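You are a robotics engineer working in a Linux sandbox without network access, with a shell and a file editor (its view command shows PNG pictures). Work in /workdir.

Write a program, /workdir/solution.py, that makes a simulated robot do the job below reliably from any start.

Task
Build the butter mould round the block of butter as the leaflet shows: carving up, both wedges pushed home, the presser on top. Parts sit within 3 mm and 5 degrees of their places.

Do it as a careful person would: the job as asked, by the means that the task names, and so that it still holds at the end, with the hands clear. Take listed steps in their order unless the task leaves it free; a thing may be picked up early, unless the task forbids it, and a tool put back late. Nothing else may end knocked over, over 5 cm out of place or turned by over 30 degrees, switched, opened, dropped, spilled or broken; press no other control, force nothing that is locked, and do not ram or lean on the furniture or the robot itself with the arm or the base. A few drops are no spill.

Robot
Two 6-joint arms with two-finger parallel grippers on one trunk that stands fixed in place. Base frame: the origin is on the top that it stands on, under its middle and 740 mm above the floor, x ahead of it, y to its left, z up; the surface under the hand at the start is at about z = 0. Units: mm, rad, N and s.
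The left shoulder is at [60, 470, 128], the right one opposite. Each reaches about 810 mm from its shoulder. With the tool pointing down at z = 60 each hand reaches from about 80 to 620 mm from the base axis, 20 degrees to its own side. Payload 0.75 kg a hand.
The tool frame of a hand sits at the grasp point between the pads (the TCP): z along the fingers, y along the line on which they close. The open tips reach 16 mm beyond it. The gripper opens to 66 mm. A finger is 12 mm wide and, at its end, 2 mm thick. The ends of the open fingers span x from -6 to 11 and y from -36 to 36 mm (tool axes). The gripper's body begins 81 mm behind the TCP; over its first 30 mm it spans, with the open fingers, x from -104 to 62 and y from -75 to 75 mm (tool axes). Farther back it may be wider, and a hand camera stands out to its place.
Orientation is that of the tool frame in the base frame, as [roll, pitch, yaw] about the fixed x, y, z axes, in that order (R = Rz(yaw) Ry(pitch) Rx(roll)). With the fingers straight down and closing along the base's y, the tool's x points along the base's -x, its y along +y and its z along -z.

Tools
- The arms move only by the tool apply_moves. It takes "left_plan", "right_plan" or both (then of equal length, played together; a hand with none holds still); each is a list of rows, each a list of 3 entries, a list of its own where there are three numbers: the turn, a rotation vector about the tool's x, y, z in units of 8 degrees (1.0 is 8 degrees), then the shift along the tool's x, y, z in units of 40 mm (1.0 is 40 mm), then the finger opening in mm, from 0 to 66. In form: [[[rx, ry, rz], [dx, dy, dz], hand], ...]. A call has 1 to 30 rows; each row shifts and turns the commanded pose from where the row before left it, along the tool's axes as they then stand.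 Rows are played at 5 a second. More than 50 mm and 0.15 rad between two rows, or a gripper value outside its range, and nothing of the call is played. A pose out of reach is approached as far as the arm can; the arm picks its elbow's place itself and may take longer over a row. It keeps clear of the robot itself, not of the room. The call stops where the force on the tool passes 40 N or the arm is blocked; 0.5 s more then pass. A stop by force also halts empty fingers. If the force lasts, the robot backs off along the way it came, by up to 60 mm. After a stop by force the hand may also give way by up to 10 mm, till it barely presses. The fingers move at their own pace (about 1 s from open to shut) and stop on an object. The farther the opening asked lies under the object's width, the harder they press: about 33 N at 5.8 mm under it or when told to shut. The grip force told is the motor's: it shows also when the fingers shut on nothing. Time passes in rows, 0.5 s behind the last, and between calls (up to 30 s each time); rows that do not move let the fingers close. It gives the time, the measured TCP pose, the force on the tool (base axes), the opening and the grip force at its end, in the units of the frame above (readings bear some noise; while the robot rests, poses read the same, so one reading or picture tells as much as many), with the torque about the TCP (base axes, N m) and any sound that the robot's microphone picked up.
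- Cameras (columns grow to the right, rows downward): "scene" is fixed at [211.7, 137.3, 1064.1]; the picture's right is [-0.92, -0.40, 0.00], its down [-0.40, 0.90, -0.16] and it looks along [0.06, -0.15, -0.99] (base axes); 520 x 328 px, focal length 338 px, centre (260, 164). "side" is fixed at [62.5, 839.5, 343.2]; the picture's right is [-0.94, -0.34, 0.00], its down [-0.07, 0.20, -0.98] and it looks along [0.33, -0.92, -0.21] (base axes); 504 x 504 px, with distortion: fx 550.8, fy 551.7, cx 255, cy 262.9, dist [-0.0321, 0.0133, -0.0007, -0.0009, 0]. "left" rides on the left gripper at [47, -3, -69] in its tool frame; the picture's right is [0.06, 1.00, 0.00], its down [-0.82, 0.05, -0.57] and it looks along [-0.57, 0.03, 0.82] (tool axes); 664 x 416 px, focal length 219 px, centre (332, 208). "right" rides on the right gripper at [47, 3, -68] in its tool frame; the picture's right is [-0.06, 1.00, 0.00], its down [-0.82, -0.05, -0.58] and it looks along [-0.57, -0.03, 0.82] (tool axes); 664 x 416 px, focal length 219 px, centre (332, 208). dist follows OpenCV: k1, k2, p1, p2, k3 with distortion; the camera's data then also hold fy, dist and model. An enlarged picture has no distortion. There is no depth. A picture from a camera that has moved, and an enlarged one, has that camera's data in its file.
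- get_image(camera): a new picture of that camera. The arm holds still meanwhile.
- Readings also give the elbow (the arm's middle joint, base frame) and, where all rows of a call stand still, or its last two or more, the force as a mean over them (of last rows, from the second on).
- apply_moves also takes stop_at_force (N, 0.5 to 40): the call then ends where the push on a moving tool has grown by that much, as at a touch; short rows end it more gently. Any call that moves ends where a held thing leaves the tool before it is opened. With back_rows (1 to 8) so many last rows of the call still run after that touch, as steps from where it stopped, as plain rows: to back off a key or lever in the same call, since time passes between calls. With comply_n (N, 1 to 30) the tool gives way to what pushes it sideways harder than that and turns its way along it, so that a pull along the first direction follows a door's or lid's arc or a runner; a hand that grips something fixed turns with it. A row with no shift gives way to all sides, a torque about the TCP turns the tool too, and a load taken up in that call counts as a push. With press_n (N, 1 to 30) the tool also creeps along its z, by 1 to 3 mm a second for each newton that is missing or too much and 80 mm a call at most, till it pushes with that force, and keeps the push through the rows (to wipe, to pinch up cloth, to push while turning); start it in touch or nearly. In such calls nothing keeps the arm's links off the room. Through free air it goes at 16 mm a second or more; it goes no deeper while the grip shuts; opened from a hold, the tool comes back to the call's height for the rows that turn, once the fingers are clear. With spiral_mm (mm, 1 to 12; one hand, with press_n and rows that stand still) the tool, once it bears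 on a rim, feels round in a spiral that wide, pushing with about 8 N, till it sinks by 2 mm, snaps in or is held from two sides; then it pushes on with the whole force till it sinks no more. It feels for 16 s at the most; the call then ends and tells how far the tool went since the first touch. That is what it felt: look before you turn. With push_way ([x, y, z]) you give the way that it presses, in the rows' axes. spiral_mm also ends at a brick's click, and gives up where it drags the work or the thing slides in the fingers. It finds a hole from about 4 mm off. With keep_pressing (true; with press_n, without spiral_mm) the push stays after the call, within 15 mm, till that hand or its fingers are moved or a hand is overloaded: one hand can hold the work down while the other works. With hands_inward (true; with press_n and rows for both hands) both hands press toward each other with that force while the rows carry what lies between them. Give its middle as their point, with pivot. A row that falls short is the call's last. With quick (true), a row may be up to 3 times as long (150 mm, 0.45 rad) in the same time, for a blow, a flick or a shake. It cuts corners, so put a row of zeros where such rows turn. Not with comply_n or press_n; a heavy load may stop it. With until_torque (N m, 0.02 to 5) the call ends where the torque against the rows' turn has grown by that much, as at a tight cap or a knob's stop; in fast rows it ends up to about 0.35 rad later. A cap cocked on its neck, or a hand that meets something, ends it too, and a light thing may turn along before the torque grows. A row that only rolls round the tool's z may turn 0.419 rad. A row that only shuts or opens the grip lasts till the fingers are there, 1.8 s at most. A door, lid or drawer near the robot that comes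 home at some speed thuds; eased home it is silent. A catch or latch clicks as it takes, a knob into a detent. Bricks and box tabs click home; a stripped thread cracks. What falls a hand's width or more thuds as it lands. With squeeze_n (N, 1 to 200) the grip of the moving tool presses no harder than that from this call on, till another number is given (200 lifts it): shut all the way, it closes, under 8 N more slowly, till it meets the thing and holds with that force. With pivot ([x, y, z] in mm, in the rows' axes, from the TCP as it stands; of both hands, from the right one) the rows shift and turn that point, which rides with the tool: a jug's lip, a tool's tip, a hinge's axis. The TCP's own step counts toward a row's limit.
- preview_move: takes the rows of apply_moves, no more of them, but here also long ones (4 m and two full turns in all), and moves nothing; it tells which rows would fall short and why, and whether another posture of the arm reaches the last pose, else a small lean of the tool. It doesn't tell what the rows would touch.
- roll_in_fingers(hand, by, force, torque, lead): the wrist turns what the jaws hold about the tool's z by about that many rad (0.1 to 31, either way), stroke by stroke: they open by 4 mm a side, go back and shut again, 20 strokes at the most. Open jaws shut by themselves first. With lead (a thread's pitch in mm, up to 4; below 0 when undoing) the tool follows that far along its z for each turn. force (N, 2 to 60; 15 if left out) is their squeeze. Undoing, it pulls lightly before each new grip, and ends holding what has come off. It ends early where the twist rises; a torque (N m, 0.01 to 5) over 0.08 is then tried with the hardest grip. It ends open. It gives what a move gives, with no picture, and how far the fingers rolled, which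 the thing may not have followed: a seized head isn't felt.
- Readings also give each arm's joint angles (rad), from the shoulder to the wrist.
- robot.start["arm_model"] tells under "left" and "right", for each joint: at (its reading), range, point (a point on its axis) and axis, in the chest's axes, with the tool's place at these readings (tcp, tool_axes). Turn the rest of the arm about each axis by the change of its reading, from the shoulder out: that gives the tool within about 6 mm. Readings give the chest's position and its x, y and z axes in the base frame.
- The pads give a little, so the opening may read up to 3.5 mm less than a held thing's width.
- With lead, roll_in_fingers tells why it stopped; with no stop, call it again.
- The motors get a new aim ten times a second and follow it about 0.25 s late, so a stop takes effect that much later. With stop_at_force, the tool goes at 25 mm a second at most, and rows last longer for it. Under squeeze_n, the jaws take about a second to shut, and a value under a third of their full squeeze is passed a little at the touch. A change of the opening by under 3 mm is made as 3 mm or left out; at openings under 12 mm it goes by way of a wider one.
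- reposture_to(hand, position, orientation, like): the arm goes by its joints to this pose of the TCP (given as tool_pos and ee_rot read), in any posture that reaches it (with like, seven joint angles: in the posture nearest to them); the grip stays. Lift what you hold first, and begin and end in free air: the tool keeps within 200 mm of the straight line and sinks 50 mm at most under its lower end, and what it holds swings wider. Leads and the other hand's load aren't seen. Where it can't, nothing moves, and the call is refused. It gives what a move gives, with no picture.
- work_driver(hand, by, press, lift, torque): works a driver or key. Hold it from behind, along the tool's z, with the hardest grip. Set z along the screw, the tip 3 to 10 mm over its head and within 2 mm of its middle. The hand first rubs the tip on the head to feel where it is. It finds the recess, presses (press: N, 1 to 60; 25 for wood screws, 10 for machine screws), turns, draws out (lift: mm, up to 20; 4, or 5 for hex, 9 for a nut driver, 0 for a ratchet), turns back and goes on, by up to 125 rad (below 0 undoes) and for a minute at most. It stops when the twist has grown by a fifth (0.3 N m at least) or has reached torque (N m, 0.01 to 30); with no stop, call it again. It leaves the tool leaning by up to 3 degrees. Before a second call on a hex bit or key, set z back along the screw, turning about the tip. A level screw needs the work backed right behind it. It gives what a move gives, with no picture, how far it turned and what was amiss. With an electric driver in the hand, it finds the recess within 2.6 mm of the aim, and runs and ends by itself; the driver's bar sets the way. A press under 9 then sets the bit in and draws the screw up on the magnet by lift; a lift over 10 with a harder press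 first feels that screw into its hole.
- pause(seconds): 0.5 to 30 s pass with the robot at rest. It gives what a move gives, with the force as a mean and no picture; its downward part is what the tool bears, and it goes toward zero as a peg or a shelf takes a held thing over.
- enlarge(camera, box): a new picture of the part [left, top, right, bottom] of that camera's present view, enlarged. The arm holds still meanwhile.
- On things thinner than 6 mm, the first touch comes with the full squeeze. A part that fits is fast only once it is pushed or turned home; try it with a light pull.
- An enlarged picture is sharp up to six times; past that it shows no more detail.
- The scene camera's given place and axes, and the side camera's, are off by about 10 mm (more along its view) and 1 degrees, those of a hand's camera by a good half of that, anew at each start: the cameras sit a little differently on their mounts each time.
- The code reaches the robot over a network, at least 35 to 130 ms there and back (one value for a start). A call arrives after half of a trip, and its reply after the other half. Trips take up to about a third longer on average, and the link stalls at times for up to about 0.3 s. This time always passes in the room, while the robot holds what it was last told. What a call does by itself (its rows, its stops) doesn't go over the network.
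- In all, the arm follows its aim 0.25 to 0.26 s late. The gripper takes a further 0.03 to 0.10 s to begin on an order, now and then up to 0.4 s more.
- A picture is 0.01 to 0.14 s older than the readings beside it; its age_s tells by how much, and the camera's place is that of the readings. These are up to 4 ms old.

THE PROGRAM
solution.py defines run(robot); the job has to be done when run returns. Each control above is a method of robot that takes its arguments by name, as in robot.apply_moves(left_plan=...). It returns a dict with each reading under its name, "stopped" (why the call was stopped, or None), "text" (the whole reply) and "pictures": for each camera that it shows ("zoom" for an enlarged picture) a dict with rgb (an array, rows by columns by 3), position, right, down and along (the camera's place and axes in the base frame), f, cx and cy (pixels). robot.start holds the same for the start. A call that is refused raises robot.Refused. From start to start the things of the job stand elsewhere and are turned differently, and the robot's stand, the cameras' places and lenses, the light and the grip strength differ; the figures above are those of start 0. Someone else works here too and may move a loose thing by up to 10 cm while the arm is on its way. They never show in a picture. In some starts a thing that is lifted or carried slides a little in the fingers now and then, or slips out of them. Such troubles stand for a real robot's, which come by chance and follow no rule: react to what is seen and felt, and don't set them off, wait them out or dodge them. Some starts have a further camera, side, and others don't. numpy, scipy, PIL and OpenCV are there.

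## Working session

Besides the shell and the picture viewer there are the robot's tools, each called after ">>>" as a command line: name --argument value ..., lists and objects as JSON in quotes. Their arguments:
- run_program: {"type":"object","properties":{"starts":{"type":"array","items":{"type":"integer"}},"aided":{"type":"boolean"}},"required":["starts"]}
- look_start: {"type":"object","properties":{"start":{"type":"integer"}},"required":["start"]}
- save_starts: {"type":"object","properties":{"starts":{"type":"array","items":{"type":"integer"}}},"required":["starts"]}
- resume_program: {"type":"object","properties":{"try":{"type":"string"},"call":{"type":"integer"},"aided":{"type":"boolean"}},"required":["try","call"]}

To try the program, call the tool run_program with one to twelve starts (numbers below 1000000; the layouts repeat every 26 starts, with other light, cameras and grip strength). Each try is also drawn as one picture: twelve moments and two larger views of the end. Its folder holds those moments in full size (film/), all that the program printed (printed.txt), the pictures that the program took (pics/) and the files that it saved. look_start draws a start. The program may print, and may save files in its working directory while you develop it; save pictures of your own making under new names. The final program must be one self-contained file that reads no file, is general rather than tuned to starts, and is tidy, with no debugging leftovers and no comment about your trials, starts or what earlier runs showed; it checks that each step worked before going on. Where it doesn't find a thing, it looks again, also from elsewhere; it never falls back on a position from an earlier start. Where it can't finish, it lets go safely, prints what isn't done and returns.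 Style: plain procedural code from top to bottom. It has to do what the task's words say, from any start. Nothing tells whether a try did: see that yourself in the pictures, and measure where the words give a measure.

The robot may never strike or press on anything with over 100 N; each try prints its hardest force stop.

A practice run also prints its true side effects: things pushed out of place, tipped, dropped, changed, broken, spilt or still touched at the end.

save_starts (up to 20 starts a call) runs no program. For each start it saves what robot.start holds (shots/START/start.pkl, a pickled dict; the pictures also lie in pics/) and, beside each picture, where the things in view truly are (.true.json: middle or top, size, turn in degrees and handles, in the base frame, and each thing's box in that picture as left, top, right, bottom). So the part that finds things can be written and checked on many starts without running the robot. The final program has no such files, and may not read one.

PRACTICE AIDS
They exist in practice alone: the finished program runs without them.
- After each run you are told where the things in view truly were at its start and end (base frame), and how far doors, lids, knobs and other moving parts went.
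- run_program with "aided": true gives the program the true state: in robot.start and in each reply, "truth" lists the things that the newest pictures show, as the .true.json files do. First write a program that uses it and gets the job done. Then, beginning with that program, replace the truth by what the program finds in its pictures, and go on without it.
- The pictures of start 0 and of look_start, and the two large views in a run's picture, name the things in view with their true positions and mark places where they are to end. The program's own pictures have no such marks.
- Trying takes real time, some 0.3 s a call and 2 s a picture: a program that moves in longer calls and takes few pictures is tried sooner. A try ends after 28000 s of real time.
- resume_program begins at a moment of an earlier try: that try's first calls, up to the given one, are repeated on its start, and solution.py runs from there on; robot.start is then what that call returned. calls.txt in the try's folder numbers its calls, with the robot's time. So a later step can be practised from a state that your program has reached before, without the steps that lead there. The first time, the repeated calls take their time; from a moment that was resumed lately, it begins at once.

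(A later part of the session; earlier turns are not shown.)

```bash
cd /workdir; cat src/30_vision* src/40_motion*
```

```text
# ---------------------------------------------------------------- fitting the models to pictures

TABLE_TOP = 1.0
# Brightness and two colour differences, from the logarithms of red, green and blue.
TINTS = np.array([[1 / 3, 1 / 3, 1 / 3], [0.9, 0, -0.9], [-0.6, 1.2, -0.6]])
STUFFS = list(COLOUR)
LOG_COLOUR = np.log([COLOUR[stuff] for stuff in STUFFS])


def project(view, points):
    """Pixels and depths of points of the world."""
    local = carry(inv(world(view['camera'])), points)
    return view['f'] * local[..., :2] / np.maximum(local[..., 2:], 1) + view['centre'], local[..., 2]


def rays(view, pixels):
    local = np.c_[(pixels - view['centre']) / view['f'], np.ones(len(pixels))]
    return local @ world(view['camera'])[:3, :3].T


def inside(view, pixels, border=0):
    size = np.array(view['rgb'].shape[1::-1])
    return np.all((pixels > border) & (pixels < size - border), -1)


def cast(view, pixels, names=NODES):
    """Depth, surface normal and stuff that the models show at these pixels."""
    eye, way = world(view['camera'])[:3, 3], rays(view, pixels)
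    depth = (TABLE_TOP - eye[2]) / np.minimum(way[:, 2], -1e-3)
    normal = np.tile([0, 0, 1.0], (len(way), 1))
    stuff = np.full(len(way), STUFFS.index('table'))
    length = norm(way, axis=1)
    for name in names:
        pose = world(name)
        start, local = carry(inv(pose), eye), way @ pose[:3, :3]
        for solid in NODES[name]['solids']:
            to_middle = solid['middle'] - start
            near = np.flatnonzero((local @ to_middle / length) ** 2 > to_middle @ to_middle - solid['radius'] ** 2)
            if not len(near):
                continue
            slope = local[near] @ solid['normals'].T + 1e-12
            reach = (solid['offsets'] - solid['normals'] @ start) / slope
            entries = np.where(slope < 0, reach, -1e9)
            entry = entries.max(1)
            hit = (entry < np.where(slope < 0, 1e9, reach).min(1)) & (entry > 0) & (entry < depth[near])
            depth[near[hit]] = entry[hit]
            normal[near[hit]] = solid['normals'][entries[hit].argmax(1)] @ pose[:3, :3].T
            stuff[near[hit]] = STUFFS.index(solid['stuff'])
    return depth, normal, stuff


def edge_marks(view, names, spacing=7):
    """Points on the edges of these nodes that should show, with the change of colour across them."""
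    rows = []
    for number, name in enumerate(names):
        edges, pose = np.concatenate([solid['edges'] for solid in NODES[name]['solids']]), world(name)
        ends, depth = project(view, carry(pose, edges))
        length = norm(ends[:, 1] - ends[:, 0], axis=1)
        count = (np.clip(np.round(length / spacing), length > 2.5, 150) * (depth.max(1) > 15)).astype(int)
        edge = np.repeat(np.arange(len(edges)), count)
        share = (np.arange(len(edge)) - (np.cumsum(count) - count)[edge] + 0.5) / count[edge]
        run = edges[edge, 1] - edges[edge, 0]
        point = edges[edge, 0] + run * share[:, None]
        pixel, depth = project(view, carry(pose, point))
        along = project(view, carry(pose, point + 1e-4 * run))[0] - pixel
        along /= norm(along, axis=1, keepdims=True) + 1e-12
        row = np.c_[point, pixel, -along[:, 1], along[:, 0], depth, np.full(len(edge), number)]
        rows.append(row[(depth > 15) & inside(view, pixel, 6)])
    rows = np.concatenate(rows)
    pixel, across, depth = rows[:, 3:5], rows[:, 5:7], rows[:, 7]
    probes = [pixel + step * across for step in (-0.25, 0.25, -2.5, 2.5)]
    reach, normal, stuff = [a.reshape(4, len(rows), *a.shape[1:]) for a in cast(view, np.concatenate(probes))]
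    spot = rays(view, pixel) * depth[:, None]
    touches = np.array([abs(np.sum(normal[k] * (rays(view, probes[k]) * reach[k][:, None] - spot), 1)) < 0.05
                        for k in (0, 1)])
    in_sight = touches.any(0) & (touches | (reach[:2] > depth)).all(0)
    in_sight &= reach[:2].max(0) > depth * (1 - 2 / view['f']) - 0.4
    shows = (np.sum(normal[0] * normal[1], 1) < 0.8) | (stuff[0] != stuff[1])
    shows |= ~touches.all(0) & (abs(reach[0] - reach[1]) > 2)
    shade = LOG_COLOUR[stuff] + 0.45 * np.clip(normal[..., 2:], 0, 1)
    alone = (abs(shade[2:] - shade[:2]).max(2) < np.maximum(0.6 * abs(shade[1] - shade[0]).max(1), 0.15)).all(0)
    black = stuff[:2] == STUFFS.index('black')
    change = (shade[1] - shade[0]) @ TINTS.T
    change[black.any(0), 1:] = 0
    keep = in_sight & shows & alone & ~black.all(0)
    return dict(names=names, point=rows[keep, :3], across=across[keep], node=rows[keep, 8].astype(int),
                change=change[keep], plain=(stuff[0] != stuff[1])[keep])


def marks_in_world(marks):
    poses = np.array([world(name) for name in marks['names']])[marks['node']]
    return np.einsum('nij,nj->ni', poses[:, :3, :3], marks['point']) + poses[:, :3, 3]


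def edge_strength(slope, change):
    """How well a slope of the tints agrees with the expected change of colour."""
    size = norm(change, axis=-1)
    agreeing = np.sum(slope * change, -1) / (size + 1e-9)
    return np.where(size > 0.2, np.maximum(agreeing, -0.25 * agreeing), 0.7 * abs(slope[..., 0]))


def find_edges(view, marks, spread):
    """For each mark the nearest good edge of the picture, and how far it can be trusted."""
    pixel, across = project(view, marks_in_world(marks))[0], marks['across']
    if not len(pixel):
        return pixel, np.zeros(0)
    offsets = np.arange(-int(2.5 * spread) - 4, int(2.5 * spread) + 5)
    profile = 0
    for step in range(-2, 3):
        start = pixel + step * across[:, ::-1] * (1, -1) - 0.5
        grid = (start[:, None] + offsets[:, None] * across[:, None]).astype(np.float32)
        profile += cv2.remap(view['rgb'], grid, None, cv2.INTER_LINEAR, borderMode=cv2.BORDER_REPLICATE) / 5
    level = cv2.blur(profile, (9, 1)) + 12
    slope = cv2.filter2D(profile, -1, np.array([[-0.25, -0.5, 0, 0.5, 0.25]]))
    strength = edge_strength((slope / level) @ TINTS.T, marks['change'][:, None])
    peak = np.zeros(strength.shape, bool)
    peak[:, 2:-2] = (strength[:, 2:-2] > strength[:, 1:-3]) & (strength[:, 2:-2] >= strength[:, 3:-1])
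    merit = peak * strength ** 2 / (strength ** 2 + 0.07 ** 2) * np.exp(-0.5 * (offsets / (spread + 0.7)) ** 2)
    each, best = np.arange(len(pixel)), np.clip(merit.argmax(1), 2, len(offsets) - 3)
    strength = edge_strength((slope / level[each, best][:, None]) @ TINTS.T, marks['change'][:, None])
    before, top, after = (strength[each, best + k] for k in (-1, 0, 1))
    offset = offsets[best] + np.clip(0.5 * (before - after) / np.minimum(before - 2 * top + after, -1e-6), -1, 1)
    return pixel + offset[:, None] * across, (merit.max(1) > 0) * top ** 2 / (top ** 2 + 0.07 ** 2)


def sensitivity(view, marks, free):
    """By how many pixels each mark moves across its edge as each free node shifts and turns."""
    camera, points = world(view['camera']), marks_in_world(marks)
    local = carry(inv(camera), points)
    pull = np.c_[marks['across'], -np.sum(marks['across'] * local[:, :2], 1) / local[:, 2]]
    pull = pull * view['f'] / local[:, 2:] @ camera[:3, :3].T
    columns = []
    for name in free:
        sign = np.array([rides_on(seen, name) for seen in marks['names']], float) - rides_on(view['camera'], name)
        pose = world(name)
        own = pull @ pose[:3, :3]
        columns.append(sign[marks['node'], None] * np.c_[own, np.cross(carry(inv(pose), points), own)])
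    return np.hstack(columns)


def fit(sights, free, spreads=(6, 4, 2.5, 1.5, 1), expected=None):
    """Move the free nodes till the models lie on the pictures' edges.

    sights lists (view, names of the nodes to fit in it); free gives each node's leeway round its
    expected pose, as six standard deviations or as a covariance. Returns, for each name, the share of its
    edges found; a missing edge counts less where it has the same stuff on both sides.
    """
    expected = {name: NODES[name]['pose'] for name in free} | (expected or {})
    stiffness = inv(block_diag(*[each if np.ndim(each) == 2 else np.diag(each) ** 2 for each in free.values()]))
    for spread in spreads:
        found = []
        for view, names in sights:
            marks = view['marks'] = edge_marks(view, names)
            found.append((view, marks) + find_edges(view, marks, spread))
        for narrowing in (0.8, 0.55, 0.35):
            strain = np.concatenate([to_steps(inv(expected[name]) @ NODES[name]['pose']) for name in free])
            matrix, drive = stiffness.copy(), -stiffness @ strain
            for view, marks, edge, trust in found:
                miss = np.sum((edge - project(view, marks_in_world(marks))[0]) * marks['across'], 1)
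                weight = trust / (1 + (miss / max(0.7, spread * narrowing)) ** 2) ** 2 / (1 + 0.3 * spread) ** 2
                slopes = sensitivity(view, marks, free)
                matrix += slopes.T * weight @ slopes
                drive += slopes.T * weight @ miss
                marks['good'] = (abs(miss) < 1.2) & (trust > 0.25)
            for name, steps in zip(free, np.linalg.solve(matrix, drive).reshape(-1, 6)):
                NODES[name]['pose'] = NODES[name]['pose'] @ from_steps(steps)
    tally = {}
    for view, marks, _, _ in found:
        counts = np.c_[marks['good'], np.where(marks['good'] | marks['plain'], 1, 0.4)]
        view['share'] = counts[:, 0].sum() / (counts[:, 1].sum() + 5)
        for number, name in enumerate(marks['names']):
            for key in (name, 'all'):
                tally[key] = tally.get(key, (0, 5)) + counts[marks['node'] == number].sum(0)
    return {name: good / count for name, (good, count) in tally.items()}


def steps_grid(**ranges):
    """All combinations of small motions; each axis is given as (extent, spacing)."""
    axes = []
    for axis in ('x', 'y', 'z', 'rx', 'ry', 'rz'):
        extent, spacing = ranges.get(axis, (0, 1))
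        axes.append(np.arange(-round(extent / spacing), round(extent / spacing) + 1) * spacing)
    return np.stack(np.meshgrid(*axes), -1).reshape(-1, 6).astype(float)


def best_motion(sights, pivot, steps, blur_mm):
    """Of the given motions about the pivot, the one that best lays the models on the edges."""
    score, turns = np.zeros(len(steps)), Rotation.from_rotvec(steps[:, 3:]).as_matrix()
    for view, names in sights:
        marks = edge_marks(view, names, 10)
        if not len(marks['node']):
            continue
        some = RANDOM.permutation(len(marks['node']))[:200]
        points, across = marks_in_world(marks)[some], marks['across'][some].astype(np.float32)
        blur = np.clip(blur_mm * view['f'] / np.median(project(view, points)[1]), 1, 12)
        tints = (np.log(cv2.GaussianBlur(view['rgb'], (0, 0), blur) + 12) @ TINTS.T).astype(np.float32)
        slopes = [cv2.Sobel(tints, -1, dx, 1 - dx, scale=0.3 * blur) for dx in (1, 0)]
        local = carry(inv(pivot), points)
        for some_steps in np.array_split(np.arange(len(steps)), len(steps) // 2000 + 1):
            tried = local @ turns[some_steps].transpose(0, 2, 1) + steps[some_steps, None, :3]
            pixel = (project(view, carry(pivot, tried))[0] - 0.5).astype(np.float32)
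            right, down = (cv2.remap(slope, pixel, None, cv2.INTER_NEAREST) for slope in slopes)
            strength = edge_strength(right * across[:, :1] + down * across[:, 1:], marks['change'][some])
            strength = np.maximum(strength - norm(right * across[:, 1:] - down * across[:, :1], axis=-1), 0)
            score[some_steps] += np.sum(strength / (strength + 0.25), 1)
    return pivot @ from_steps(steps[np.argmax(score - 1e-6 * norm(steps, axis=1))]) @ inv(pivot)


# ---------------------------------------------------------------- moving an arm

# q: the joints as read. aim: where the last order would leave them in free air. side: the way each joint
# last moved. errors: what the six readings and the shoulder's place are off by, and spread: the covariance
# of that. bias: how the true tool pose is turned and shifted beyond that, where the hand now is.
ARM = {hand: dict(side=np.zeros(6), opening=66, load=None, errors=np.zeros(9), bias=np.eye(4),
                  spread=np.diag([0.015, 0.02, 0.02, 0.04, 0.04, 0.04, 5, 5, 1]) ** 2) for hand in HANDS}
LINK = {}
# The parts that may lie any way up; and those that have to be looked for, with the pose last known.
FALLEN, LOST = set(), {}
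# How far a hand may be from where even a well known arm puts it.
HAND_LEEWAY = np.array([2.5, 2.5, 2.5, 0.012, 0.012, 0.012])


class Trouble(Exception):
    """A step did not work."""


def model_pose(hand, q, errors):
    return shift(*errors[6:]) @ tool_at(hand, q + errors[:6])


def true_pose(hand, q):
    tool, bias = model_pose(hand, q, ARM[hand]['errors']), ARM[hand]['bias']
    return frame(bias[:3, :3] @ tool[:3, :3], tool[:3, 3] + bias[:3, 3])


def reach(hand, tool):
    """Joint readings at which the hand truly has this pose, or None."""
    bias, errors = ARM[hand]['bias'], ARM[hand]['errors']
    q = joints_for(hand, frame(bias[:3, :3].T @ tool[:3, :3], tool[:3, 3] - bias[:3, 3] - errors[6:]))
    if q is None or np.any(q - errors[:6] < JOINT_LOW) or np.any(q - errors[:6] > JOINT_HIGH):
        return None
    return q - errors[:6]


def hand_doubt(hand):
    """How each error of the arm moves the hand where it now is, and the covariance of the hand's pose."""
    arm = ARM[hand]
    back = inv(model_pose(hand, arm['q'], arm['errors']))
    slopes = np.transpose([to_steps(back @ model_pose(hand, arm['q'], arm['errors'] + step)) * 1e4
                           for step in np.eye(9) / 1e4])
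    return slopes, slopes @ arm['spread'] @ slopes.T + np.diag(HAND_LEEWAY ** 2)


def learn(hand, lasting):
    """Take over the hand's pose as the cameras saw it: for this place, or also as a lesson on the arm's errors."""
    arm, seen = ARM[hand], world(hand)
    if lasting:
        slopes, doubt = hand_doubt(hand)
        gain = arm['spread'] @ slopes.T @ inv(doubt)
        arm['errors'] = arm['errors'] + gain @ to_steps(inv(model_pose(hand, arm['q'], arm['errors'])) @ seen)
        arm['spread'] = arm['spread'] - gain @ slopes @ arm['spread']
    tool = model_pose(hand, arm['q'], arm['errors'])
    arm['bias'] = frame(seen[:3, :3] @ tool[:3, :3].T, seen[:3, 3] - tool[:3, 3])


def note(reply):
    """Take over the readings of a reply."""
    for hand in HANDS:
        if hand + '_tool_pos' in reply:
            arm = ARM[hand]
            arm['q'], arm['gap'] = np.delete(reply[hand + '_joint angles'], 2), reply[hand + '_finger_gap']
            arm['force'] = np.array(reply[hand + '_wrist_force'])
            put(hand, None, true_pose(hand, arm['q']), GRIPPER)
            put(hand + ' finger 1', hand, shift(y=arm['gap'] / 2), FINGER)
            put(hand + ' finger 2', hand, shift(y=-arm['gap'] / 2), mirrored(FINGER, 1, -1)[len(FINGER):])


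def order_for(hand, q, side):
    """The pose to command so that the joints come to rest at q, allowing for sag and friction."""
    upper, lower = np.sin(q[1] + 0.2), np.sin(q[1] + q[2])
    sag = np.array([0, 18 * upper + 12 * lower, 9.5 * lower, 0, 0, 0])
    play = np.array([3.6, 2.8, 2, 2.8, 2.3, 5]) + 0.4 * abs(sag)
    return tool_at(hand, q + (side * play - sag) / 1000)


def lose(part):
    LOST[part] = world(part)
    attach(part, None, NOWHERE)


def holds(hand):
    return -4.5 < ARM[hand]['gap'] - ARM[hand]['grasp']['width'] < 2.5


def drive(hand, path, pace=1.0, **options):
    """Take the arm through a list of joint angles. Returns why it was stopped, or None."""
    arm = ARM[hand]
    orders = [order_for(hand, arm['aim'], arm['side'])]
    for q in path:
        moves = ((q - arm['aim']) * arm['side'] > 0) | (abs(q - arm['aim']) > 0.002)
        arm['side'] = np.where(moves, np.sign(q - arm['aim']), arm['side'])
        arm['aim'] = np.where(moves, q, arm['aim'])
        orders += between(orders[-1], order_for(hand, arm['aim'], arm['side']), 48 * pace, 0.145 * pace)
    rows = []
    for before, after in zip(orders, orders[1:] + orders[-1:]):
        steps = to_steps(inv(before) @ after)
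        rows.append([(steps[3:] / np.radians(8)).tolist(), (steps[:3] / 40).tolist(), arm['opening']])
    for some in np.array_split(np.arange(len(rows)), len(rows) // 30 + 1):
        reply = LINK['robot'].apply_moves(**{hand + '_plan': [rows[k] for k in some]}, **options)
        note(reply)
        if reply['stopped']:
            arm.update(aim=arm['q'], side=np.zeros(6))
        for each in HANDS:
            if ARM[each]['load'] and (not holds(each) or 'left the tool' in str(reply['stopped']) and each == hand):
                part, ARM[each]['load'] = ARM[each]['load'], None
                lose(part)
                raise Trouble(f'the {kind(part)} slipped out of the {each} hand')
        if reply['stopped']:
            return reply['stopped']
    return None


def straight(hand, start, goal, mm=8):
    """Joint angles along the straight way between two tool poses, or None if it leaves the reach."""
    path = [reach(hand, tool) for tool in between(start, goal, mm, mm / 200)]
    if any(q is None for q in path) or abs(np.diff(path + path[-1:], axis=0)).max() > 0.5:
        return None
    return path


def aimed(hand):
    """The true pose that the hand is heading for."""
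    return true_pose(hand, ARM[hand]['aim'])


def push_to(hand, goal, mm=8, **options):
    """Aim the hand at a pose along a straight line, even if something holds it back."""
    path = straight(hand, aimed(hand), goal, mm)
    if path is None:
        raise Trouble(f'the {hand} hand cannot reach that far')
    return drive(hand, path, **options)


def miss_of(hand, goal):
    """Points that matter, in the tool's axes: the foot of its load, or the jaws. And how far they are off."""
    points = oblong(-8, 8, -30, 30, 13)
    if ARM[hand]['load']:
        points = carry(inv(world(hand)) @ world(ARM[hand]['load']), foot_of(ARM[hand]['load']))
    return points, carry(world(hand), points) - carry(goal, points)


def allow_for(hand, points, miss):
    """Put a miss down to errors of the joints, so that the next move makes up for it. Each joint that
    moves brings in a small error of its own, so as few of them are used as will do."""
    q = ARM[hand]['q']
    moved = [carry(true_pose(hand, q + step), points) - carry(true_pose(hand, q), points) for step in np.eye(6) / 1e3]
    slopes, miss = (np.array(moved) * (1, 1, 0.5)).reshape(6, -1).T * 1e3, (miss * (1, 1, 0.5)).ravel()
    options = []
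    for used in itertools.product((0, 1), repeat=6):
        some = slopes * used
        error = np.linalg.solve(some.T @ some + 4e3 * np.eye(6), some.T @ miss)
        options.append((norm(miss - some @ error) ** 2 + norm(0.002 * some) ** 2 + 4e3 * error @ error, error))
    error = min(options, key=lambda option: option[0])[1]
    ARM[hand]['aim'] = ARM[hand]['aim'] + 0.85 * error
    return error.any()


def go_to(hand, goal, mm=12, within=1.5):
    """Bring the hand to a pose through free air, in a straight line, and correct what it falls short."""
    for tries_left in range(5, -1, -1):
        stopped = push_to(hand, goal, mm)
        points, miss = miss_of(hand, goal)
        if stopped or norm(miss.mean(0)) > 9:
            raise Trouble(f'the {hand} hand met something')
        if norm(miss * (1, 1, 0.5), axis=1).max() < within or not tries_left or not allow_for(hand, points, miss):
            return


def set_fingers(hand, opening, **options):
    ARM[hand]['opening'] = float(opening)
    drive(hand, [], **options)


# ---------------------------------------------------------------- keeping clear

def box_points(box, spacing):
    """Points over the surface of a box."""
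    axes = [np.linspace(low, high, int((high - low) / spacing) + 2) for low, high in np.reshape(box, (3, 2))]
    points = np.stack(np.meshgrid(*axes), -1).reshape(-1, 3)
    return points[np.any((points == points.min(0)) | (points == points.max(0)), 1)]


def finger_points():
    rings = np.concatenate([np.linspace(low, high, count, endpoint=False) for low, high, count
                            in zip(FINGER_OUTLINES, FINGER_OUTLINES[1:], (7, 3, 2))])
    return np.r_[rings, (rings + np.roll(rings, 1, 1)) / 2].reshape(-1, 3)


FINGER_POINTS = finger_points()
BODY_POINTS = np.concatenate([box_points(box, 35) for box in GRIPPER_BOXES])
# The robot's own post, the far end of its working space, and the round feet of its arms.
FIXED_BOXES = [(np.eye(4), box) for box in ((-50, 50, -50, 50, 0, 40), (-25, 25, -25, 25, 0, 1100),
                                            (770, 900, -1500, 1500, 0, 500))]
FIXED_BOXES += [(shift(*SHOULDER[hand][:2]) @ rot_z(turn), box) for hand in HANDS
                for turn in np.radians(range(0, 180, 30)) for box in ((-112, 112, -30, 30, 0, 87), (-58, 58, -15, 15, 0, 160))]


def jaw_points(opening):
    finger = FINGER_POINTS + (0, opening / 2, 0)
    return np.r_[finger, finger * (1, -1, 1)]


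def hand_points(opening):
    return np.r_[jaw_points(opening)[::2], BODY_POINTS]


def thing_points(name, pose):
    return carry(pose, np.concatenate([box_points(box, 15) for box in BOXES[kind(name)]]))


def hand_boxes(tool, opening):
    boxes = list(GRIPPER_BOXES)
    for points in np.split(FINGER_POINTS[:len(FINGER_POINTS) // 2], 4):
        low, high = points.min(0) + (0, opening / 2, -6), points.max(0) + (2, opening / 2 + 2, 0)
        boxes += [(low[0], high[0], y0, y1, low[2], high[2]) for y0, y1 in ((low[1], high[1]), (-high[1], -low[1]))]
    return [(tool, box) for box in boxes]


def arm_boxes(hand, q):
    elbow, wrist, _ = arm_links(hand, q)
    boxes = []
    for start, end in ((SHOULDER[hand], elbow), (elbow, wrist)):
        way = end - start
        pose = shift(*start) @ rot_z(np.arctan2(way[1], way[0])) @ rot_y(np.arctan2(norm(way[:2]), way[2]))
        boxes.append((pose, (-45, 45, -50, 50, -30, norm(way) + 35)))
    return boxes


def thing_boxes(names):
    return [(world(name), box) for name in names for box in BOXES[kind(name)]]


def surroundings(hand, leave_out=(), other_arm=True):
    """All that this hand has to keep clear of, as (pose, box)."""
    boxes = list(FIXED_BOXES)
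    names = things()
    if other_arm:
        other = OTHER[hand]
        boxes += arm_boxes(other, ARM[other]['q']) + hand_boxes(world(other), ARM[other]['gap'])
        names += things(other)
    return boxes + thing_boxes(name for name in names if name not in leave_out)


def distance_to(boxes, points):
    """For each row of points, the least distance to the boxes."""
    least = np.full(len(points), 1e3)
    middle = points.mean(1)
    radius = norm(points - middle[:, None], axis=2).max()
    for pose, box in boxes:
        low, high = np.array(box[::2]), np.array(box[1::2])
        centre, half = carry(pose, (low + high) / 2), (high - low) / 2
        near = norm(np.maximum(abs((middle - centre) @ pose[:3, :3]) - half, 0), axis=1) < radius + 60
        if near.any():
            out = abs((points[near] - centre) @ pose[:3, :3]) - half
            distance = np.sqrt(np.sum(np.maximum(out, 0) ** 2, 2)) + np.minimum(out.max(2), 0)
            least[near] = np.minimum(least[near], distance.min(1))
    return least


def clearance(hand, path, points, boxes, table=True):
    """For each posture, the room left round the arm and round these points of its tool."""
    outline = np.array([carry(true_pose(hand, q), points) for q in path])
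    limbs = np.array([np.linspace(*arm_links(hand, q)[:2], 7) for q in path])
    room = np.minimum(distance_to(boxes, outline), distance_to(boxes, limbs) - 45)
    return np.minimum(room, outline[..., 2].min(1)) if table else room


def joint_line(start, goal, step=0.03):
    count = int(np.max(abs(goal - start) * (1, 1, 0.8, 0.5, 0.6, 0.3)) / step) + 1
    return list(np.linspace(start, goal, count + 1)[1:])


def find_route(hand, goal):
    """Postures that lead from here to the goal with room to spare, or None."""
    arm = ARM[hand]
    points = hand_points(arm['gap'])
    if arm['load']:
        points = np.r_[points, thing_points(arm['load'], inv(world(hand)) @ world(arm['load']))]
    boxes, start = surroundings(hand), arm['q']
    ends = np.array([start, goal])
    room_at_ends = np.minimum(clearance(hand, ends, points, boxes), 25) - 2

    def is_free(a, b):
        """The wanted room is 25 mm, less only near the two ends."""
        line = np.array(joint_line(a, b))
        wanted = np.minimum((room_at_ends + 45 * norm(line[:, None] - ends, axis=2)).min(1), 25)
        return all(np.all(clearance(hand, line[k::4], points, boxes) > wanted[k::4])
                   for k in range(min(4, len(line))))

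    trees = [[[start]], [[goal]]]
    for attempt in range(400):
        grown, other = trees[attempt % 2], trees[1 - attempt % 2]
        way = grown[0]
        if attempt:
            if attempt < 7 or RANDOM.random() < 0.5:
                way = grown[-1 if attempt < 7 else RANDOM.integers(len(grown))]
                rise = (0, 0, 45) if attempt < 7 else RANDOM.normal((0, 0, 35), 30)
                step = reach(hand, shift(*rise) @ true_pose(hand, way[-1]))
            else:
                target = start + (goal - start) * RANDOM.random()
                target += RANDOM.normal((0, -0.3, 0, 0, 0, 0), (0.3, 0.35, 0.35, 0.15, 0.35, 0.4))
                target = np.clip(target, JOINT_LOW, JOINT_HIGH)
                way = min(grown, key=lambda branch: norm(branch[-1] - target))
                step = way[-1] + (target - way[-1]) * min(1, RANDOM.uniform(0.1, 0.7) / norm(target - way[-1]))
            if step is None or not is_free(way[-1], step):
                continue
            way = way + [step]
            grown.append(way)
        rest = min(other, key=lambda branch: norm(branch[-1] - way[-1]))
        if is_free(way[-1], rest[-1]):
            stops = (way + rest[::-1])[::-1 if attempt % 2 else 1]
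            route = [stops.pop(0)]
            while stops:
                far = next((k for k in range(len(stops) - 1, 0, -1) if is_free(route[-1], stops[k])), 0)
                route.append(stops[far])
                stops = stops[far + 1:]
            return route
    return None


def travel(hand, goal):
    """Take the arm to a posture, round whatever is in the way."""
    ARM[hand]['bias'] = np.eye(4)
    route = find_route(hand, goal)
    if route is None:
        raise Trouble(f'no clear way for the {hand} hand')
    path = []
    for start, end in zip(route, route[1:]):
        count = len(joint_line(start, end, 0.04 if ARM[hand]['load'] else 0.055)) + 2
        share = np.arange(1, count + 1) / count
        path += list(start + np.outer(share - 0.1 * np.sin(2 * np.pi * share), end - start))
    if drive(hand, path):
        raise Trouble(f'the {hand} hand met something')
    ARM[hand]['aim'] = ARM[hand]['q']
```

```bash
cd /workdir; cat src/50_look* ; cat src/60_survey*
```

```text
# ---------------------------------------------------------------- looking

# Leeways: the likely size of shifts along x, y, z and of turns about them.
GRIP_LEEWAY = (2, 0.5, 2, 0.025, 0.04, 0.015)
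SWINGING = (2, 1, 2, 0.1, 0.1, 0.06)
LOOSE = (2, 2, 2, 0.03, 0.02, 0.03)
# The play of a part in its rack or in the mould.
PLAY = {
    'plate': (0.4, 0.4, 0.1, 0.002, 0.002, 0.008), 'butter': (2, 2, 1, 0.01, 0.01, 0.03),
    'side board': (0.3, 0.3, 0.1, 0.02, 0.001, 0.002), 'end board': (0.4, 0.4, 0.1, 0.01, 0.01, 0.01),
    'wedge': (0.7, 1.5, 1, 0.04, 0.02, 0.03), 'tie bar': (0.7, 0.7, 0.2, 0.01, 0.003, 0.01),
    'presser': (1, 1, 1, 0.01, 0.01, 0.01),
}
# The whole view of each hand's camera.
WHOLE = {}


def leeway(name, mm):
    """How far a thing on the table may be from where it is thought to be. The butter may rest on its slab's rim."""
    if name in FALLEN:
        return np.array([1, 1, 1, 0.015, 0.015, 0.015]) * max(mm, 2)
    return (mm, mm, 3, 0.07, 0.04, mm / 80) if name == 'butter' else (mm, mm, 0.05, 0.001, 0.001, mm / 80)


def camera_pose(picture):
    u, _, v = np.linalg.svd(np.transpose([picture['right'], picture['down'], picture['along']]))
    return frame(u @ v, picture['position'])


def view_of(camera, picture):
    return dict(camera=camera + ' camera', rgb=np.asarray(picture['rgb'], np.float32), f=picture['f'],
                centre=np.array([picture['cx'], picture['cy']]))


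def zoom_box(whole, points, margin):
    """The part of a camera's whole view that holds these points, with a margin in mm round them."""
    size = np.array(whole['rgb'].shape[1::-1])
    pixels, depth = project(whole, points)
    border = margin * whole['f'] / np.maximum(depth, 30)[:, None] + 3
    low, high = np.clip((pixels - border).min(0), 0, size), np.clip((pixels + border).max(0), 0, size)
    half = size * np.clip(max((high - low) / size), 1 / 6, 1) / 2
    middle = np.clip((low + high) / 2, half, size - half)
    return np.r_[middle - half, middle + half].round().astype(int).tolist()


def take(camera, points=None, margin=0):
    """A new picture, enlarged round the points if there are any."""
    robot = LINK['robot']
    if points is None:
        return view_of(camera, robot.get_image(camera=camera)['pictures'][camera])
    box = zoom_box(WHOLE[camera], points, margin)
    return view_of(camera, robot.enlarge(camera=camera, box=box)['pictures']['zoom'])


def wake(robot):
    """Read the start, and find out from the fingers how each hand's camera sits."""
    LINK['robot'] = robot
    note(robot.start)
    WHOLE.update({hand: view_of(hand, robot.start['pictures'][hand]) for hand in HANDS})
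    put('scene camera', None, camera_pose(robot.start['pictures']['scene']))
    for hand in HANDS:
        arm, camera = ARM[hand], hand + ' camera'
        arm['aim'] = arm['q']
        put(camera, hand, inv(world(hand)) @ camera_pose(robot.start['pictures'][hand]))
        tips = carry(world(hand), np.array([[0, y, z] for y in (-45, 45) for z in (16, -20)]))
        sights = [(take(hand, tips, 15), [hand + ' finger 1', hand + ' finger 2'])]
        motion = best_motion(sights, world(hand), steps_grid(x=(14, 1.4), y=(14, 1.4), z=(14, 2)), 1.1)
        move_node(camera, inv(motion) @ world(camera))
        fit(sights, {camera: (5, 5, 5, 0.006, 0.006, 0.006)}, (8, 5, 3, 2, 1.5, 1), {camera: NODES[camera]['home']})


def lock_on(hand, view, names, doubt):
    """Shift the hand's supposed pose so that the things roughly match its picture. Returns by how much."""
    middle, eye = corners_of(names).mean(0), world(hand + ' camera')
    way = (middle - eye[:3, 3]) / norm(middle - eye[:3, 3])
    side = np.cross(eye[:3, 1], way)
    pivot = frame(np.c_[side / norm(side), np.cross(way, side) / norm(side), way], middle)
    for extent in (doubt, doubt / 4):
        turn = min(extent / 300, 0.1)
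        steps = steps_grid(x=(extent, extent / 7), y=(extent, extent / 7), z=(extent / 2, extent / 2),
                           rz=(turn, turn / 3))
        move_node(hand, inv(best_motion([(view, names)], pivot, steps, extent / 10 + 0.3)) @ world(hand))
    return norm((carry(world(hand + ' camera') @ inv(eye), middle) - middle) @ pivot[:3, :2])


def find_slip(sights, hand, extents):
    """Shift the supposed place of a hand's load between its fingers so that it matches the pictures."""
    grip, sights = hand + ' grip', [(view, [ARM[hand]['load']]) for view, _ in sights]
    for extent in extents:
        steps = steps_grid(x=(extent, extent / 7), z=(extent, extent / 7), ry=(extent / 45, extent / 450))
        move_node(grip, best_motion(sights, world(grip), steps, extent / 10) @ world(grip))
    steps = steps_grid(x=(2, 1), y=(2, 1), z=(2, 1), rx=(0.21, 0.03))
    move_node(grip, best_motion(sights, world(grip), steps, 0.6) @ world(grip))


def hold_at(hand, part, pose):
    put(hand + ' grip', hand, PAD)
    attach(part, hand + ' grip', pose)


def by_pin(hand):
    return ARM[hand]['load'] and ARM[hand]['grasp']['width'] < 8


def see_hang(hand):
    """Find out how far a hand's load has swung down between the jaws, or rolled round the pin that they hold."""
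    part = ARM[hand]['load']
    sights, pad, start, height = [(take(hand), [part])], world(hand) @ PAD, world(part), middle_of(part)[2]
    pin, best = frame(start[:3, :3], pad[:3, 3]), (0.5, start)
    for swing, roll in itertools.product(range(-60, 61, 12), range(-100, 101, 20) if by_pin(hand) else [0]):
        hold_at(hand, part, pad @ rot_y(np.radians(swing)) @ inv(pad) @ pin @ rot_z(np.radians(roll)) @ inv(pin) @ start)
        if middle_of(part)[2] < height + 10:
            share = fit(sights, {hand + ' grip': SWINGING}, (12, 8, 4, 2, 1.5))[part] - abs(swing) / 1000
            best = max(best, (share, world(part)), key=lambda pair: pair[0])
    hold_at(hand, part, best[1])


def shake(sights, name, node, scatter):
    """Fit one thing again from several starting poses, in case it has settled on the wrong edges."""
    sights, start, fits = [(dict(view), [name]) for view, _ in sights], NODES[node]['pose'], []
    middle = shift(*carry(inv(world(node)), corners_of([name]).mean(0)))
    for size in (0, *[1] * 9):
        NODES[node]['pose'] = start @ middle @ from_steps(size * RANDOM.normal(0, scatter)) @ inv(middle)
        share = fit(sights, {node: scatter}, (4, 2.5, 1.5), {node: start})[name]
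        fits.append((share - 0.03 * size, NODES[node]['pose']))
    NODES[node]['pose'] = max(fits, key=lambda pair: pair[0])[1]


def base_of(name):
    """The thing on the table, or the hand, that carries this one."""
    while NODES[name]['parent'] is not None:
        name = NODES[name]['parent']
    return name


def look(hands, name, doubt, also=None):
    """Fit the hands, a thing and what carries it to new pictures from these hands' cameras.

    doubt is how far off, in mm, the hands may be; also names a further thing to fit.
    Returns whether the pictures show it all as expected.
    """
    base, holder = base_of(name), base_of('butter')
    NODES['butter']['solids'] = butter(ARM[holder]['gap'] if holder in HANDS else 53)
    names = list(dict.fromkeys(things(base) + (things(also) if also else [])))
    free, expected = {hand: hand_doubt(hand)[1] for hand in hands}, {}
    standing = [each for each in names if NODES[each]['parent'] is None]
    for each in names:
        if base_of(each) in HANDS:
            free[NODES[each]['parent']] = SWINGING if by_pin(base_of(each)) else GRIP_LEEWAY
        elif each == name and base == 'bed':
            free[each] = LOOSE
        elif each not in standing:
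            free[each], expected[each] = PLAY[kind(each)], NODES[each]['home']
    points = corners_of(names)
    if base in HANDS and base not in hands:
        names += [base + ' finger 1', base + ' finger 2']
    sights = [(take(hand, points, doubt + 8), names) for hand in hands]
    before = {node: NODES[node]['pose'] for node in [*free, *standing]}
    best = (0, before)
    for attempt, scale in enumerate((0.5, 1, 1.6)):
        set_poses(before)
        room = 1
        if attempt or doubt > 5:
            jumps = [lock_on(hand, view, things(also or base), max(doubt, 10) * scale)
                     for hand, (view, _) in zip(hands, sights)]
            room = max(3, min(jumps) - 4)
        if attempt and base in HANDS:
            find_slip(sights, base, (45, 12, 3)[2 - attempt:])
        free |= {each: leeway(each, room) for each in standing}
        share = fit(sights, free, expected=before | expected)
        if name not in standing and share[name] < 0.72 and share['all'] > 0.7:
            node = name if name in free else NODES[name]['parent']
            shake(sights, name, node, free[node])
            share = fit(sights, free, (1.5, 1), before | expected)
        score = min(share[name] + 0.1, *[view['share'] for view, _ in sights])
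        if score > best[0]:
            best = (score, {node: NODES[node]['pose'] for node in before})
        if score > 0.75:
            break
    set_poses(best[1] if best[0] > 0.5 else before)
    for hand in hands:
        learn(hand, standing and base not in FALLEN and doubt > 5 and best[0] > 0.75)
    return best[0] > 0.5


# ---------------------------------------------------------------- finding the things on the table

CELL = 4
SPOTS = np.stack(np.meshgrid(np.arange(-40, 860, CELL), np.arange(-780, 780, CELL), [TABLE_TOP],
                             indexing='ij'), -1)[:, :, 0]
# How far the tints of a stuff may stray in light and shade.
STRAY = np.array([0.33, 0.085, 0.035])
PARKED = np.array([-0.1, -0.6, 1.8, 0, 2.0, 0])
OVERVIEWS = [np.array([swing, *bends, 0, 2.05, 0]) for swing, *bends in (
    (0.7, -0.25, 1.35), (0.3, -0.6, 1.8), (0.3, 0.15, 0.95), (1.1, -0.25, 1.35), (-0.4, -0.25, 1.35), (0.8, 0.15, 0.95))]
STOCK = {
    'leaflet': {}, 'bed': {},
    'long rack': {'side board 1': shift(y=-26, z=8), 'side board 2': shift(y=26, z=8)},
    'short rack': {'end board 1': shift(y=-26, z=8), 'end board 2': shift(y=26, z=8)},
    'wedge rack': {'wedge 1': shift(x=-31, z=8), 'wedge 2': shift(x=31, z=8)},
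    'butter': {}, 'plate': {}, 'presser': {}, 'tie bar 1': {}, 'tie bar 2': {},
}


def panorama(camera, count):
    """A camera's whole view, made of count x count enlarged pictures."""
    whole = take(camera)
    size = np.array(whole['rgb'].shape[1::-1])
    view = dict(whole, f=whole['f'] * count, centre=whole['centre'] * count,
                rgb=cv2.resize(whole['rgb'], None, fx=count, fy=count))
    for corner in np.array(list(itertools.product(range(count), repeat=2))):
        box = np.r_[np.floor(size * corner / count), np.ceil(size * (corner + 1) / count)].astype(int).tolist()
        tile = view_of(camera, LINK['robot'].enlarge(camera=camera, box=box)['pictures']['zoom'])
        scale = view['f'] / tile['f']
        warp = np.c_[scale * np.eye(2), view['centre'] - 0.5 - scale * (tile['centre'] - 0.5)]
        cv2.warpAffine(tile['rgb'], warp, view['rgb'].shape[1::-1], view['rgb'], borderMode=cv2.BORDER_TRANSPARENT)
    return view


def tints_at(view, points):
    pixels = (project(view, points)[0] - 0.5).astype(np.float32)
    return np.log(cv2.remap(cv2.GaussianBlur(view['rgb'], (0, 0), 1), pixels, None, cv2.INTER_LINEAR) + 6) @ TINTS.T


def stuff_map(view):
    """For each spot and each stuff: from -1 (not that) to 1 (that), 0 where nothing can be told."""
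    pixels, depth = project(view, SPOTS)
    seen, tints = inside(view, pixels) & (depth > 50), tints_at(view, SPOTS)
    table = np.median(tints[seen & (tints[..., 1] < np.percentile(tints[seen, 1], 30))], 0)
    usual = (LOG_COLOUR - LOG_COLOUR[0]) @ TINTS.T + table
    likeness = dict(zip(STUFFS, np.exp(-0.25 * np.sum(((tints - usual[:, None, None]) / STRAY) ** 2, -1))))
    bare = cv2.erode((seen & (likeness['table'] > 0.5)).astype(np.uint8), np.ones((7, 7)))
    if bare.any():
        seen &= cv2.dilate(cv2.fillConvexPoly(bare, cv2.convexHull(cv2.findNonZero(bare)), 1), np.ones((9, 9))) > 0
    likeness['walnut'] = likeness['hole'] = likeness['walnut'] + likeness['hole']
    likeness['table'] += likeness['white'] / 2
    likeness['pin'] = 0 * bare
    share = np.stack([likeness[stuff] for stuff in STUFFS], -1)
    share /= np.maximum(share.max(-1, keepdims=True), 0.1)
    return (2 * share - 1) * (seen * (1 - share[..., STUFFS.index('black')]))[..., None]


def footprint(view, name):
    """The spots that a thing covers as this camera sees it, with their stuffs, and the spots just round them."""
    names, eye = things(name), world(view['camera'])[:3, 3]
    corners = corners_of(names)
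    shadow = eye + (corners - eye) * np.minimum(eye[2] / np.maximum(eye[2] - corners[:, 2:], 1), 4)
    cells = (shadow - SPOTS[0, 0])[:, :2] / CELL
    low, high = (cells.min(0) - 4).astype(int), (cells.max(0) + 5).astype(int)
    cells = np.mgrid[low[0]:high[0], low[1]:high[1]].reshape(2, -1).T
    stuff = cast(view, project(view, SPOTS[0, 0] + CELL * np.c_[cells, 0 * cells[:, 0]])[0], names)[2]
    away = cv2.distanceTransform((stuff == 0).reshape(high - low).astype(np.uint8), cv2.DIST_L2, 3).ravel()
    return cells[stuff > 0], stuff[stuff > 0], cells[(away > 1.2) & (away < 3.5)]


def map_values(odds, cells, stuff):
    return odds[np.clip(cells[..., 0], 0, odds.shape[0] - 1), np.clip(cells[..., 1], 0, odds.shape[1] - 1), stuff]


def slide(view, odds, name, pose, extent):
    """Shift a thing from this pose to where its colours match best. Returns the match and the new pose."""
    move_node(name, pose)
    cells, stuff, round_it = footprint(view, name)
    if not len(cells):
        return -1, pose
    step = 1 + len(cells) // 300
    shifts = np.mgrid[-extent:extent + 1, -extent:extent + 1].reshape(2, -1, 1).transpose(1, 2, 0)
    match = (map_values(odds, cells[::step] + shifts, stuff[::step]).mean(1)
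             + map_values(odds, round_it[::1 + len(round_it) // 200] + shifts, 0).mean(1)) / 2
    return match.max(), shift(*CELL * shifts[match.argmax(), 0]) @ pose


def likely_poses(view, odds, name, former):
    """The poses on the table at which a thing's colours match, best first, each with its match."""
    solids, box = [solid for each in things(name) for solid in NODES[each]['solids']], BOXES[kind(name)][0]
    size = np.sqrt((box[1] - box[0]) * (box[3] - box[2])) / CELL
    heat = odds[..., list({STUFFS.index(solid['stuff']) for solid in solids})].max(-1)
    heat = cv2.GaussianBlur(np.maximum(heat, 0), (0, 0), size / 3)
    peaks = np.argwhere((heat == cv2.dilate(heat, np.ones((int(size), int(size))))) & (heat > 0.2))
    eye, height = world(view['camera'])[:3, 3], max(box[5] for box in BOXES[kind(name)]) / 2
    turns = heading(former) + np.radians(range(-30, 31, 15) if name == 'leaflet' else range(-90, 90, 15))
    found = []
    for peak in sorted(peaks.tolist(), key=lambda cell: -heat[tuple(cell)])[:7]:
        spot = SPOTS[tuple(peak)] + (eye - SPOTS[tuple(peak)]) * height / eye[2]
        poses, extent = [shift(*spot[:2]) @ rot_z(turn) for turn in turns], int(size / 2) + 2
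        for turn in (0.13, 0.06, 0.03, 0.015, 0):
            match, pose = max((slide(view, odds, name, pose, extent) for pose in poses), key=lambda pair: pair[0])
            poses, extent = [pose @ rot_z(sign * turn) for sign in (-1, 0, 1)], 4
        found.append((match, pose))
    return sorted(found, key=lambda pair: -pair[0])


def is_carved(view, name):
    """Whether both ends of a plate's top are patterned."""
    spots = np.stack(np.meshgrid(np.arange(22, 46), np.arange(-16, 17), [15]), -1)[:, :, 0]
    return min(tints_at(view, carry(world(name), spots * (sign, 1, 1)))[..., 0].std() for sign in (-1, 1)) > 0.1


def see_grooves(view, board):
    """Turn a side board's model round if the notches of its grooves show on its other face."""
    spots = np.array([[[x + step, y, 85] for x in (-65, 65) for step in (-2, 0, 2)] for y in (-3.5, 3.5)])
    notched, plain = tints_at(view, carry(world(board), spots))[..., 0].mean(1)
    if notched > plain:
        NODES[board].update({key: NODES[board][key] @ HALF_TURN for key in ('pose', 'home')})


def is_there(view, name):
    """Whether a picture shows a thing at or very near the place where it is thought to be."""
    former = world(name)
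    share = fit([(view, things(name))], {name: leeway(name, 4)})['all']
    move_node(name, former)
    return share > 0.6


def search(view, wanted):
    """Look for these things in a picture of the table. Returns the ones that it does not show well."""
    odds = stuff_map(view)
    former = {name: world(name) for name in wanted}
    for name in wanted:
        move_node(name, NOWHERE)
    missing = []
    for name in wanted:
        unexplained = cast(view, project(view, SPOTS.reshape(-1, 3))[0])[2].reshape(SPOTS.shape[:2]) == 0
        best = (0.7 if name == 'leaflet' else 1.15, NOWHERE)
        for match, pose in likely_poses(view, odds * unexplained[..., None], name, former[name])[:3]:
            move_node(name, pose)
            if match + 0.9 < best[0] or name in ('plate', 'presser') and is_carved(view, name) != (name == 'plate'):
                continue
            share = fit([(view, things(name))], {name: leeway(name, 6)}, (8, 6, 4, 2.5, 1.5))['all']
            if match + share > best[0]:
                best = (match + share, world(name))
        move_node(name, best[1])
        if best[1] is NOWHERE:
            missing.append(name)
        for board in things(name):
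            if kind(board) == 'side board' and name == 'long rack' and name not in missing:
                see_grooves(view, board)
    for name in missing:
        move_node(name, former[name])
    return missing


def facets(name):
    """Points over the boxes of a thing, each with its face's normal times the area that it stands for."""
    rows, spacing = [], np.ptp(thing_points(name, np.eye(4)), axis=0).max() / 9
    for box, axis, side in itertools.product(BOXES[kind(name)], range(3), (0, 1)):
        low, size = np.array(box[::2]), np.ptp(np.reshape(box, (3, 2)), axis=1)
        shares = [[side] if k == axis else (np.arange(count) + 0.5) / count
                  for k, count in enumerate(np.ceil(size / spacing).astype(int))]
        points = low + size * np.stack(np.meshgrid(*shares), -1).reshape(-1, 3)
        area = np.eye(3)[axis] * (2 * side - 1) * size.prod() / size[axis] / len(points)
        rows.append(np.c_[points, np.tile(area, (len(points), 1))])
    return np.hsplit(np.concatenate(rows), 2)


def evidence(view, part):
    """For each spot: how much better a part's colour suits it than what is known there, and how high that is."""
    odds, eye = stuff_map(view), world(view['camera'])[:3, 3]
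    pixels = project(view, SPOTS.reshape(-1, 3))[0]
    depth, _, stuff = cast(view, pixels, things())
    stuff = stuff.reshape(*odds.shape[:2], 1)
    gain = odds[..., STUFFS.index(NODES[part]['solids'][0]['stuff'])] - np.take_along_axis(odds, stuff, -1)[..., 0]
    gain[stuff[..., 0] == STUFFS.index('paper')] = -0.5
    if part == 'plate':
        gain = cv2.morphologyEx(gain, cv2.MORPH_CLOSE, np.ones((7, 7)))
    return eye, np.dstack([gain, (eye[2] + depth * rays(view, pixels)[:, 2]).reshape(gain.shape)]).astype(np.float32)


def fallen_poses(part, views):
    """Poses, any way up, in which a part would account for the colours that the known things do not."""
    (points, areas), maps = facets(part), [evidence(view, part) for view in views]
    middle, corners = points.mean(0), carry(inv(world(part)), corners_of([part]))

    def rate(turns, places):
        """Lift the poses out of the table and tell how well each one suits the pictures."""
        axes = turns.as_matrix().transpose(0, 2, 1)
        lowest = ((corners - middle) @ axes)[..., 2].min(1) + places[:, 2]
        places[:, 2] -= np.minimum(lowest, 0)
        spots, faces, total = (points - middle) @ axes + places[:, None], areas @ axes, 0
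        for eye, known in maps:
            shadow = eye + (spots - eye) * eye[2] / np.maximum(eye[2] - spots[..., 2:], 50)
            gain, height = cv2.split(cv2.remap(known, ((shadow - SPOTS[0, 0])[..., 1::-1] / CELL).astype(np.float32),
                                               None, cv2.INTER_LINEAR))
            way = (eye - places) / norm(eye - places, axis=1, keepdims=True)
            total += np.sum(gain * (spots[..., 2] > height - 4) * np.maximum(faces @ way[..., None], 0)[..., 0], 1)
        return total / norm(areas, axis=1).sum() - 0.002 * places[:, 2]

    heat = sum(np.maximum(cv2.blur(known[..., 0], (5, 5)), 0) for _, known in maps).ravel() ** 3 + 1e-9
    heat = heat * np.exp(-(norm(SPOTS - LOST[part][:3, 3], axis=2).ravel() / 300) ** 2)
    count = 6000
    places = SPOTS.reshape(-1, 3)[RANDOM.choice(len(heat), count, p=heat / heat.sum())]
    places = places + RANDOM.normal(0, 15, (count, 3))
    turns = Rotation.from_euler('xyz', np.c_[RANDOM.integers(4, size=(count, 2)) * np.pi / 2,
                                             RANDOM.uniform(0, 2 * np.pi, count)])
    best = np.argsort(-rate(turns, places))[:150]
    for size in np.geomspace(1, 0.08, 24):
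        turns, places = turns[np.repeat(best, 16)], places[np.repeat(best, 16)]
        steps = RANDOM.normal(0, size, (len(places), 6)) * (RANDOM.random((len(places), 6)) < 0.5)
        steps[::16] = 0
        turns, places = Rotation.from_rotvec(0.45 * steps[:, 3:]) * turns, places + 18 * steps[:, :3]
        rating = rate(turns, places)
        best = rating.reshape(-1, 16).argmax(1) + np.arange(0, len(places), 16)
    poses, outlines = [], []
    for k in best[np.argsort(-rating[best])]:
        pose = frame(turns[k].as_matrix(), places[k]) @ shift(*-middle)
        outline = carry(pose, corners[:8])
        if all(norm(outline[:, None] - other, axis=2).min(1).max() > 12 for other in outlines):
            poses, outlines = poses + [pose], outlines + [outline]
    return poses[:6]


def turned_over(part, pose):
    """A pose and the others in which the part takes up about the same room."""
    box = np.reshape(BOXES[kind(part)][0], (3, 2))
    middle, size = shift(*box.mean(1)), np.ptp(box, axis=1)
    return [pose @ middle @ frame(turn) @ inv(middle) for turn in Rotation.create_group('O').as_matrix()
            if abs(abs(turn @ size) - size).max() < 11]


def locate(part, views):
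    """Look for a part that may lie any way up. Returns whether the pictures show it."""
    FALLEN.add(part)
    sights, fits = [(view, [part]) for view in views], []

    def try_pose(pose, spreads):
        move_node(part, pose)
        share = fit(sights, {part: leeway(part, 8)}, spreads)[part]
        return share + 0.02 * world(part)[2, 2] - 0.03 * max(-3 - corners_of([part])[:, 2].min(), 0), world(part)

    for pose in fallen_poses(part, views) + [NODES[part]['origin']]:
        fits.append(try_pose(pose, (8, 6, 4, 2.5, 1.5)))
    pose = max(fits, key=lambda pair: pair[0])[1]
    share, pose = max((try_pose(each, (4, 2.5, 1.5)) for each in turned_over(part, pose)), key=lambda pair: pair[0])
    move_node(part, pose if share > 0.55 else NOWHERE)
    if part == 'plate' and share > 0.55:
        facing = [carry(inv(pose), world(view['camera'])[:3, 3]) for view in views]
        view, eye = max(zip(views, facing), key=lambda pair: abs(pair[1][2]) / norm(pair[1]))
        near, far = (pose, pose @ shift(z=15) @ rot_x(np.pi))[::1 if eye[2] > 0 else -1]
        move_node(part, near)
        move_node(part, near if is_carved(view, part) else far)
    return share > 0.55


def align_cameras(scene, views):
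    """Make the scene camera and the hands agree on where the things are."""
    names = [name for name in things() if world(name)[2, 3] > -10]
    free = {name: leeway(name, 30) for name in names if NODES[name]['parent'] is None}
    free |= {hand: hand_doubt(hand)[1] for hand in views} | {'scene camera': (10, 10, 20, 0.017, 0.017, 0.017)}
    expected = {hand: world(hand) for hand in views} | {'scene camera': NODES['scene camera']['home']}
    sights = [(scene, names)]
    for hand, view in views.items():
        for doubt in (70, 15):
            lock_on(hand, view, names, doubt)
        if fit([(view, names)], {hand: (20, 20, 20, 0.1, 0.1, 0.1)}, (12, 8, 6, 4, 2.5))['all'] > 0.4:
            sights.append((view, names))
        else:
            move_node(hand, expected[hand])
    fit(sights, free, (6, 4, 2.5, 1.5), expected)
    for hand, view in views.items():
        learn(hand, any(view is seen for seen, _ in sights))


def park(hand):
    if abs(ARM[hand]['q'] - PARKED).max() > 0.1:
        travel(hand, PARKED)


def survey(needed, first=False):
    """Bring the picture of the table up to date, looking from more places till the needed things are found."""
    for hand in HANDS:
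        park(hand)
    scene = panorama('scene', 3)
    loose = [name for name in things() if NODES[name]['parent'] is None and name not in LOST]
    wanted = [name for name in loose if first or not is_there(scene, name)]
    for part in FALLEN.intersection(wanted):
        lose(part)
    wanted = search(scene, [name for name in wanted if name not in LOST])
    for number, posture in enumerate(OVERVIEWS):
        if not first and not LOST and not set(wanted) & set(needed):
            break
        views = {}
        for hand in HANDS:
            if not ARM[hand]['load']:
                set_fingers(hand, 66)
                travel(hand, posture)
                views[hand] = panorama(hand, 2)
        align_cameras(scene, views)
        for view in views.values():
            wanted = search(view, wanted)
        for part in [name for name in wanted if name in needed and kind(name) in PARTS and number > 2]:
            wanted.remove(part)
            lose(part)
        for part in list(LOST):
            if locate(part, [scene, *views.values()]):
                del LOST[part]
        first = False
    missing = [kind(name) for name in needed if name in wanted or name in LOST]
    if missing:
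        raise Trouble('cannot find the ' + ', the '.join(missing))
```

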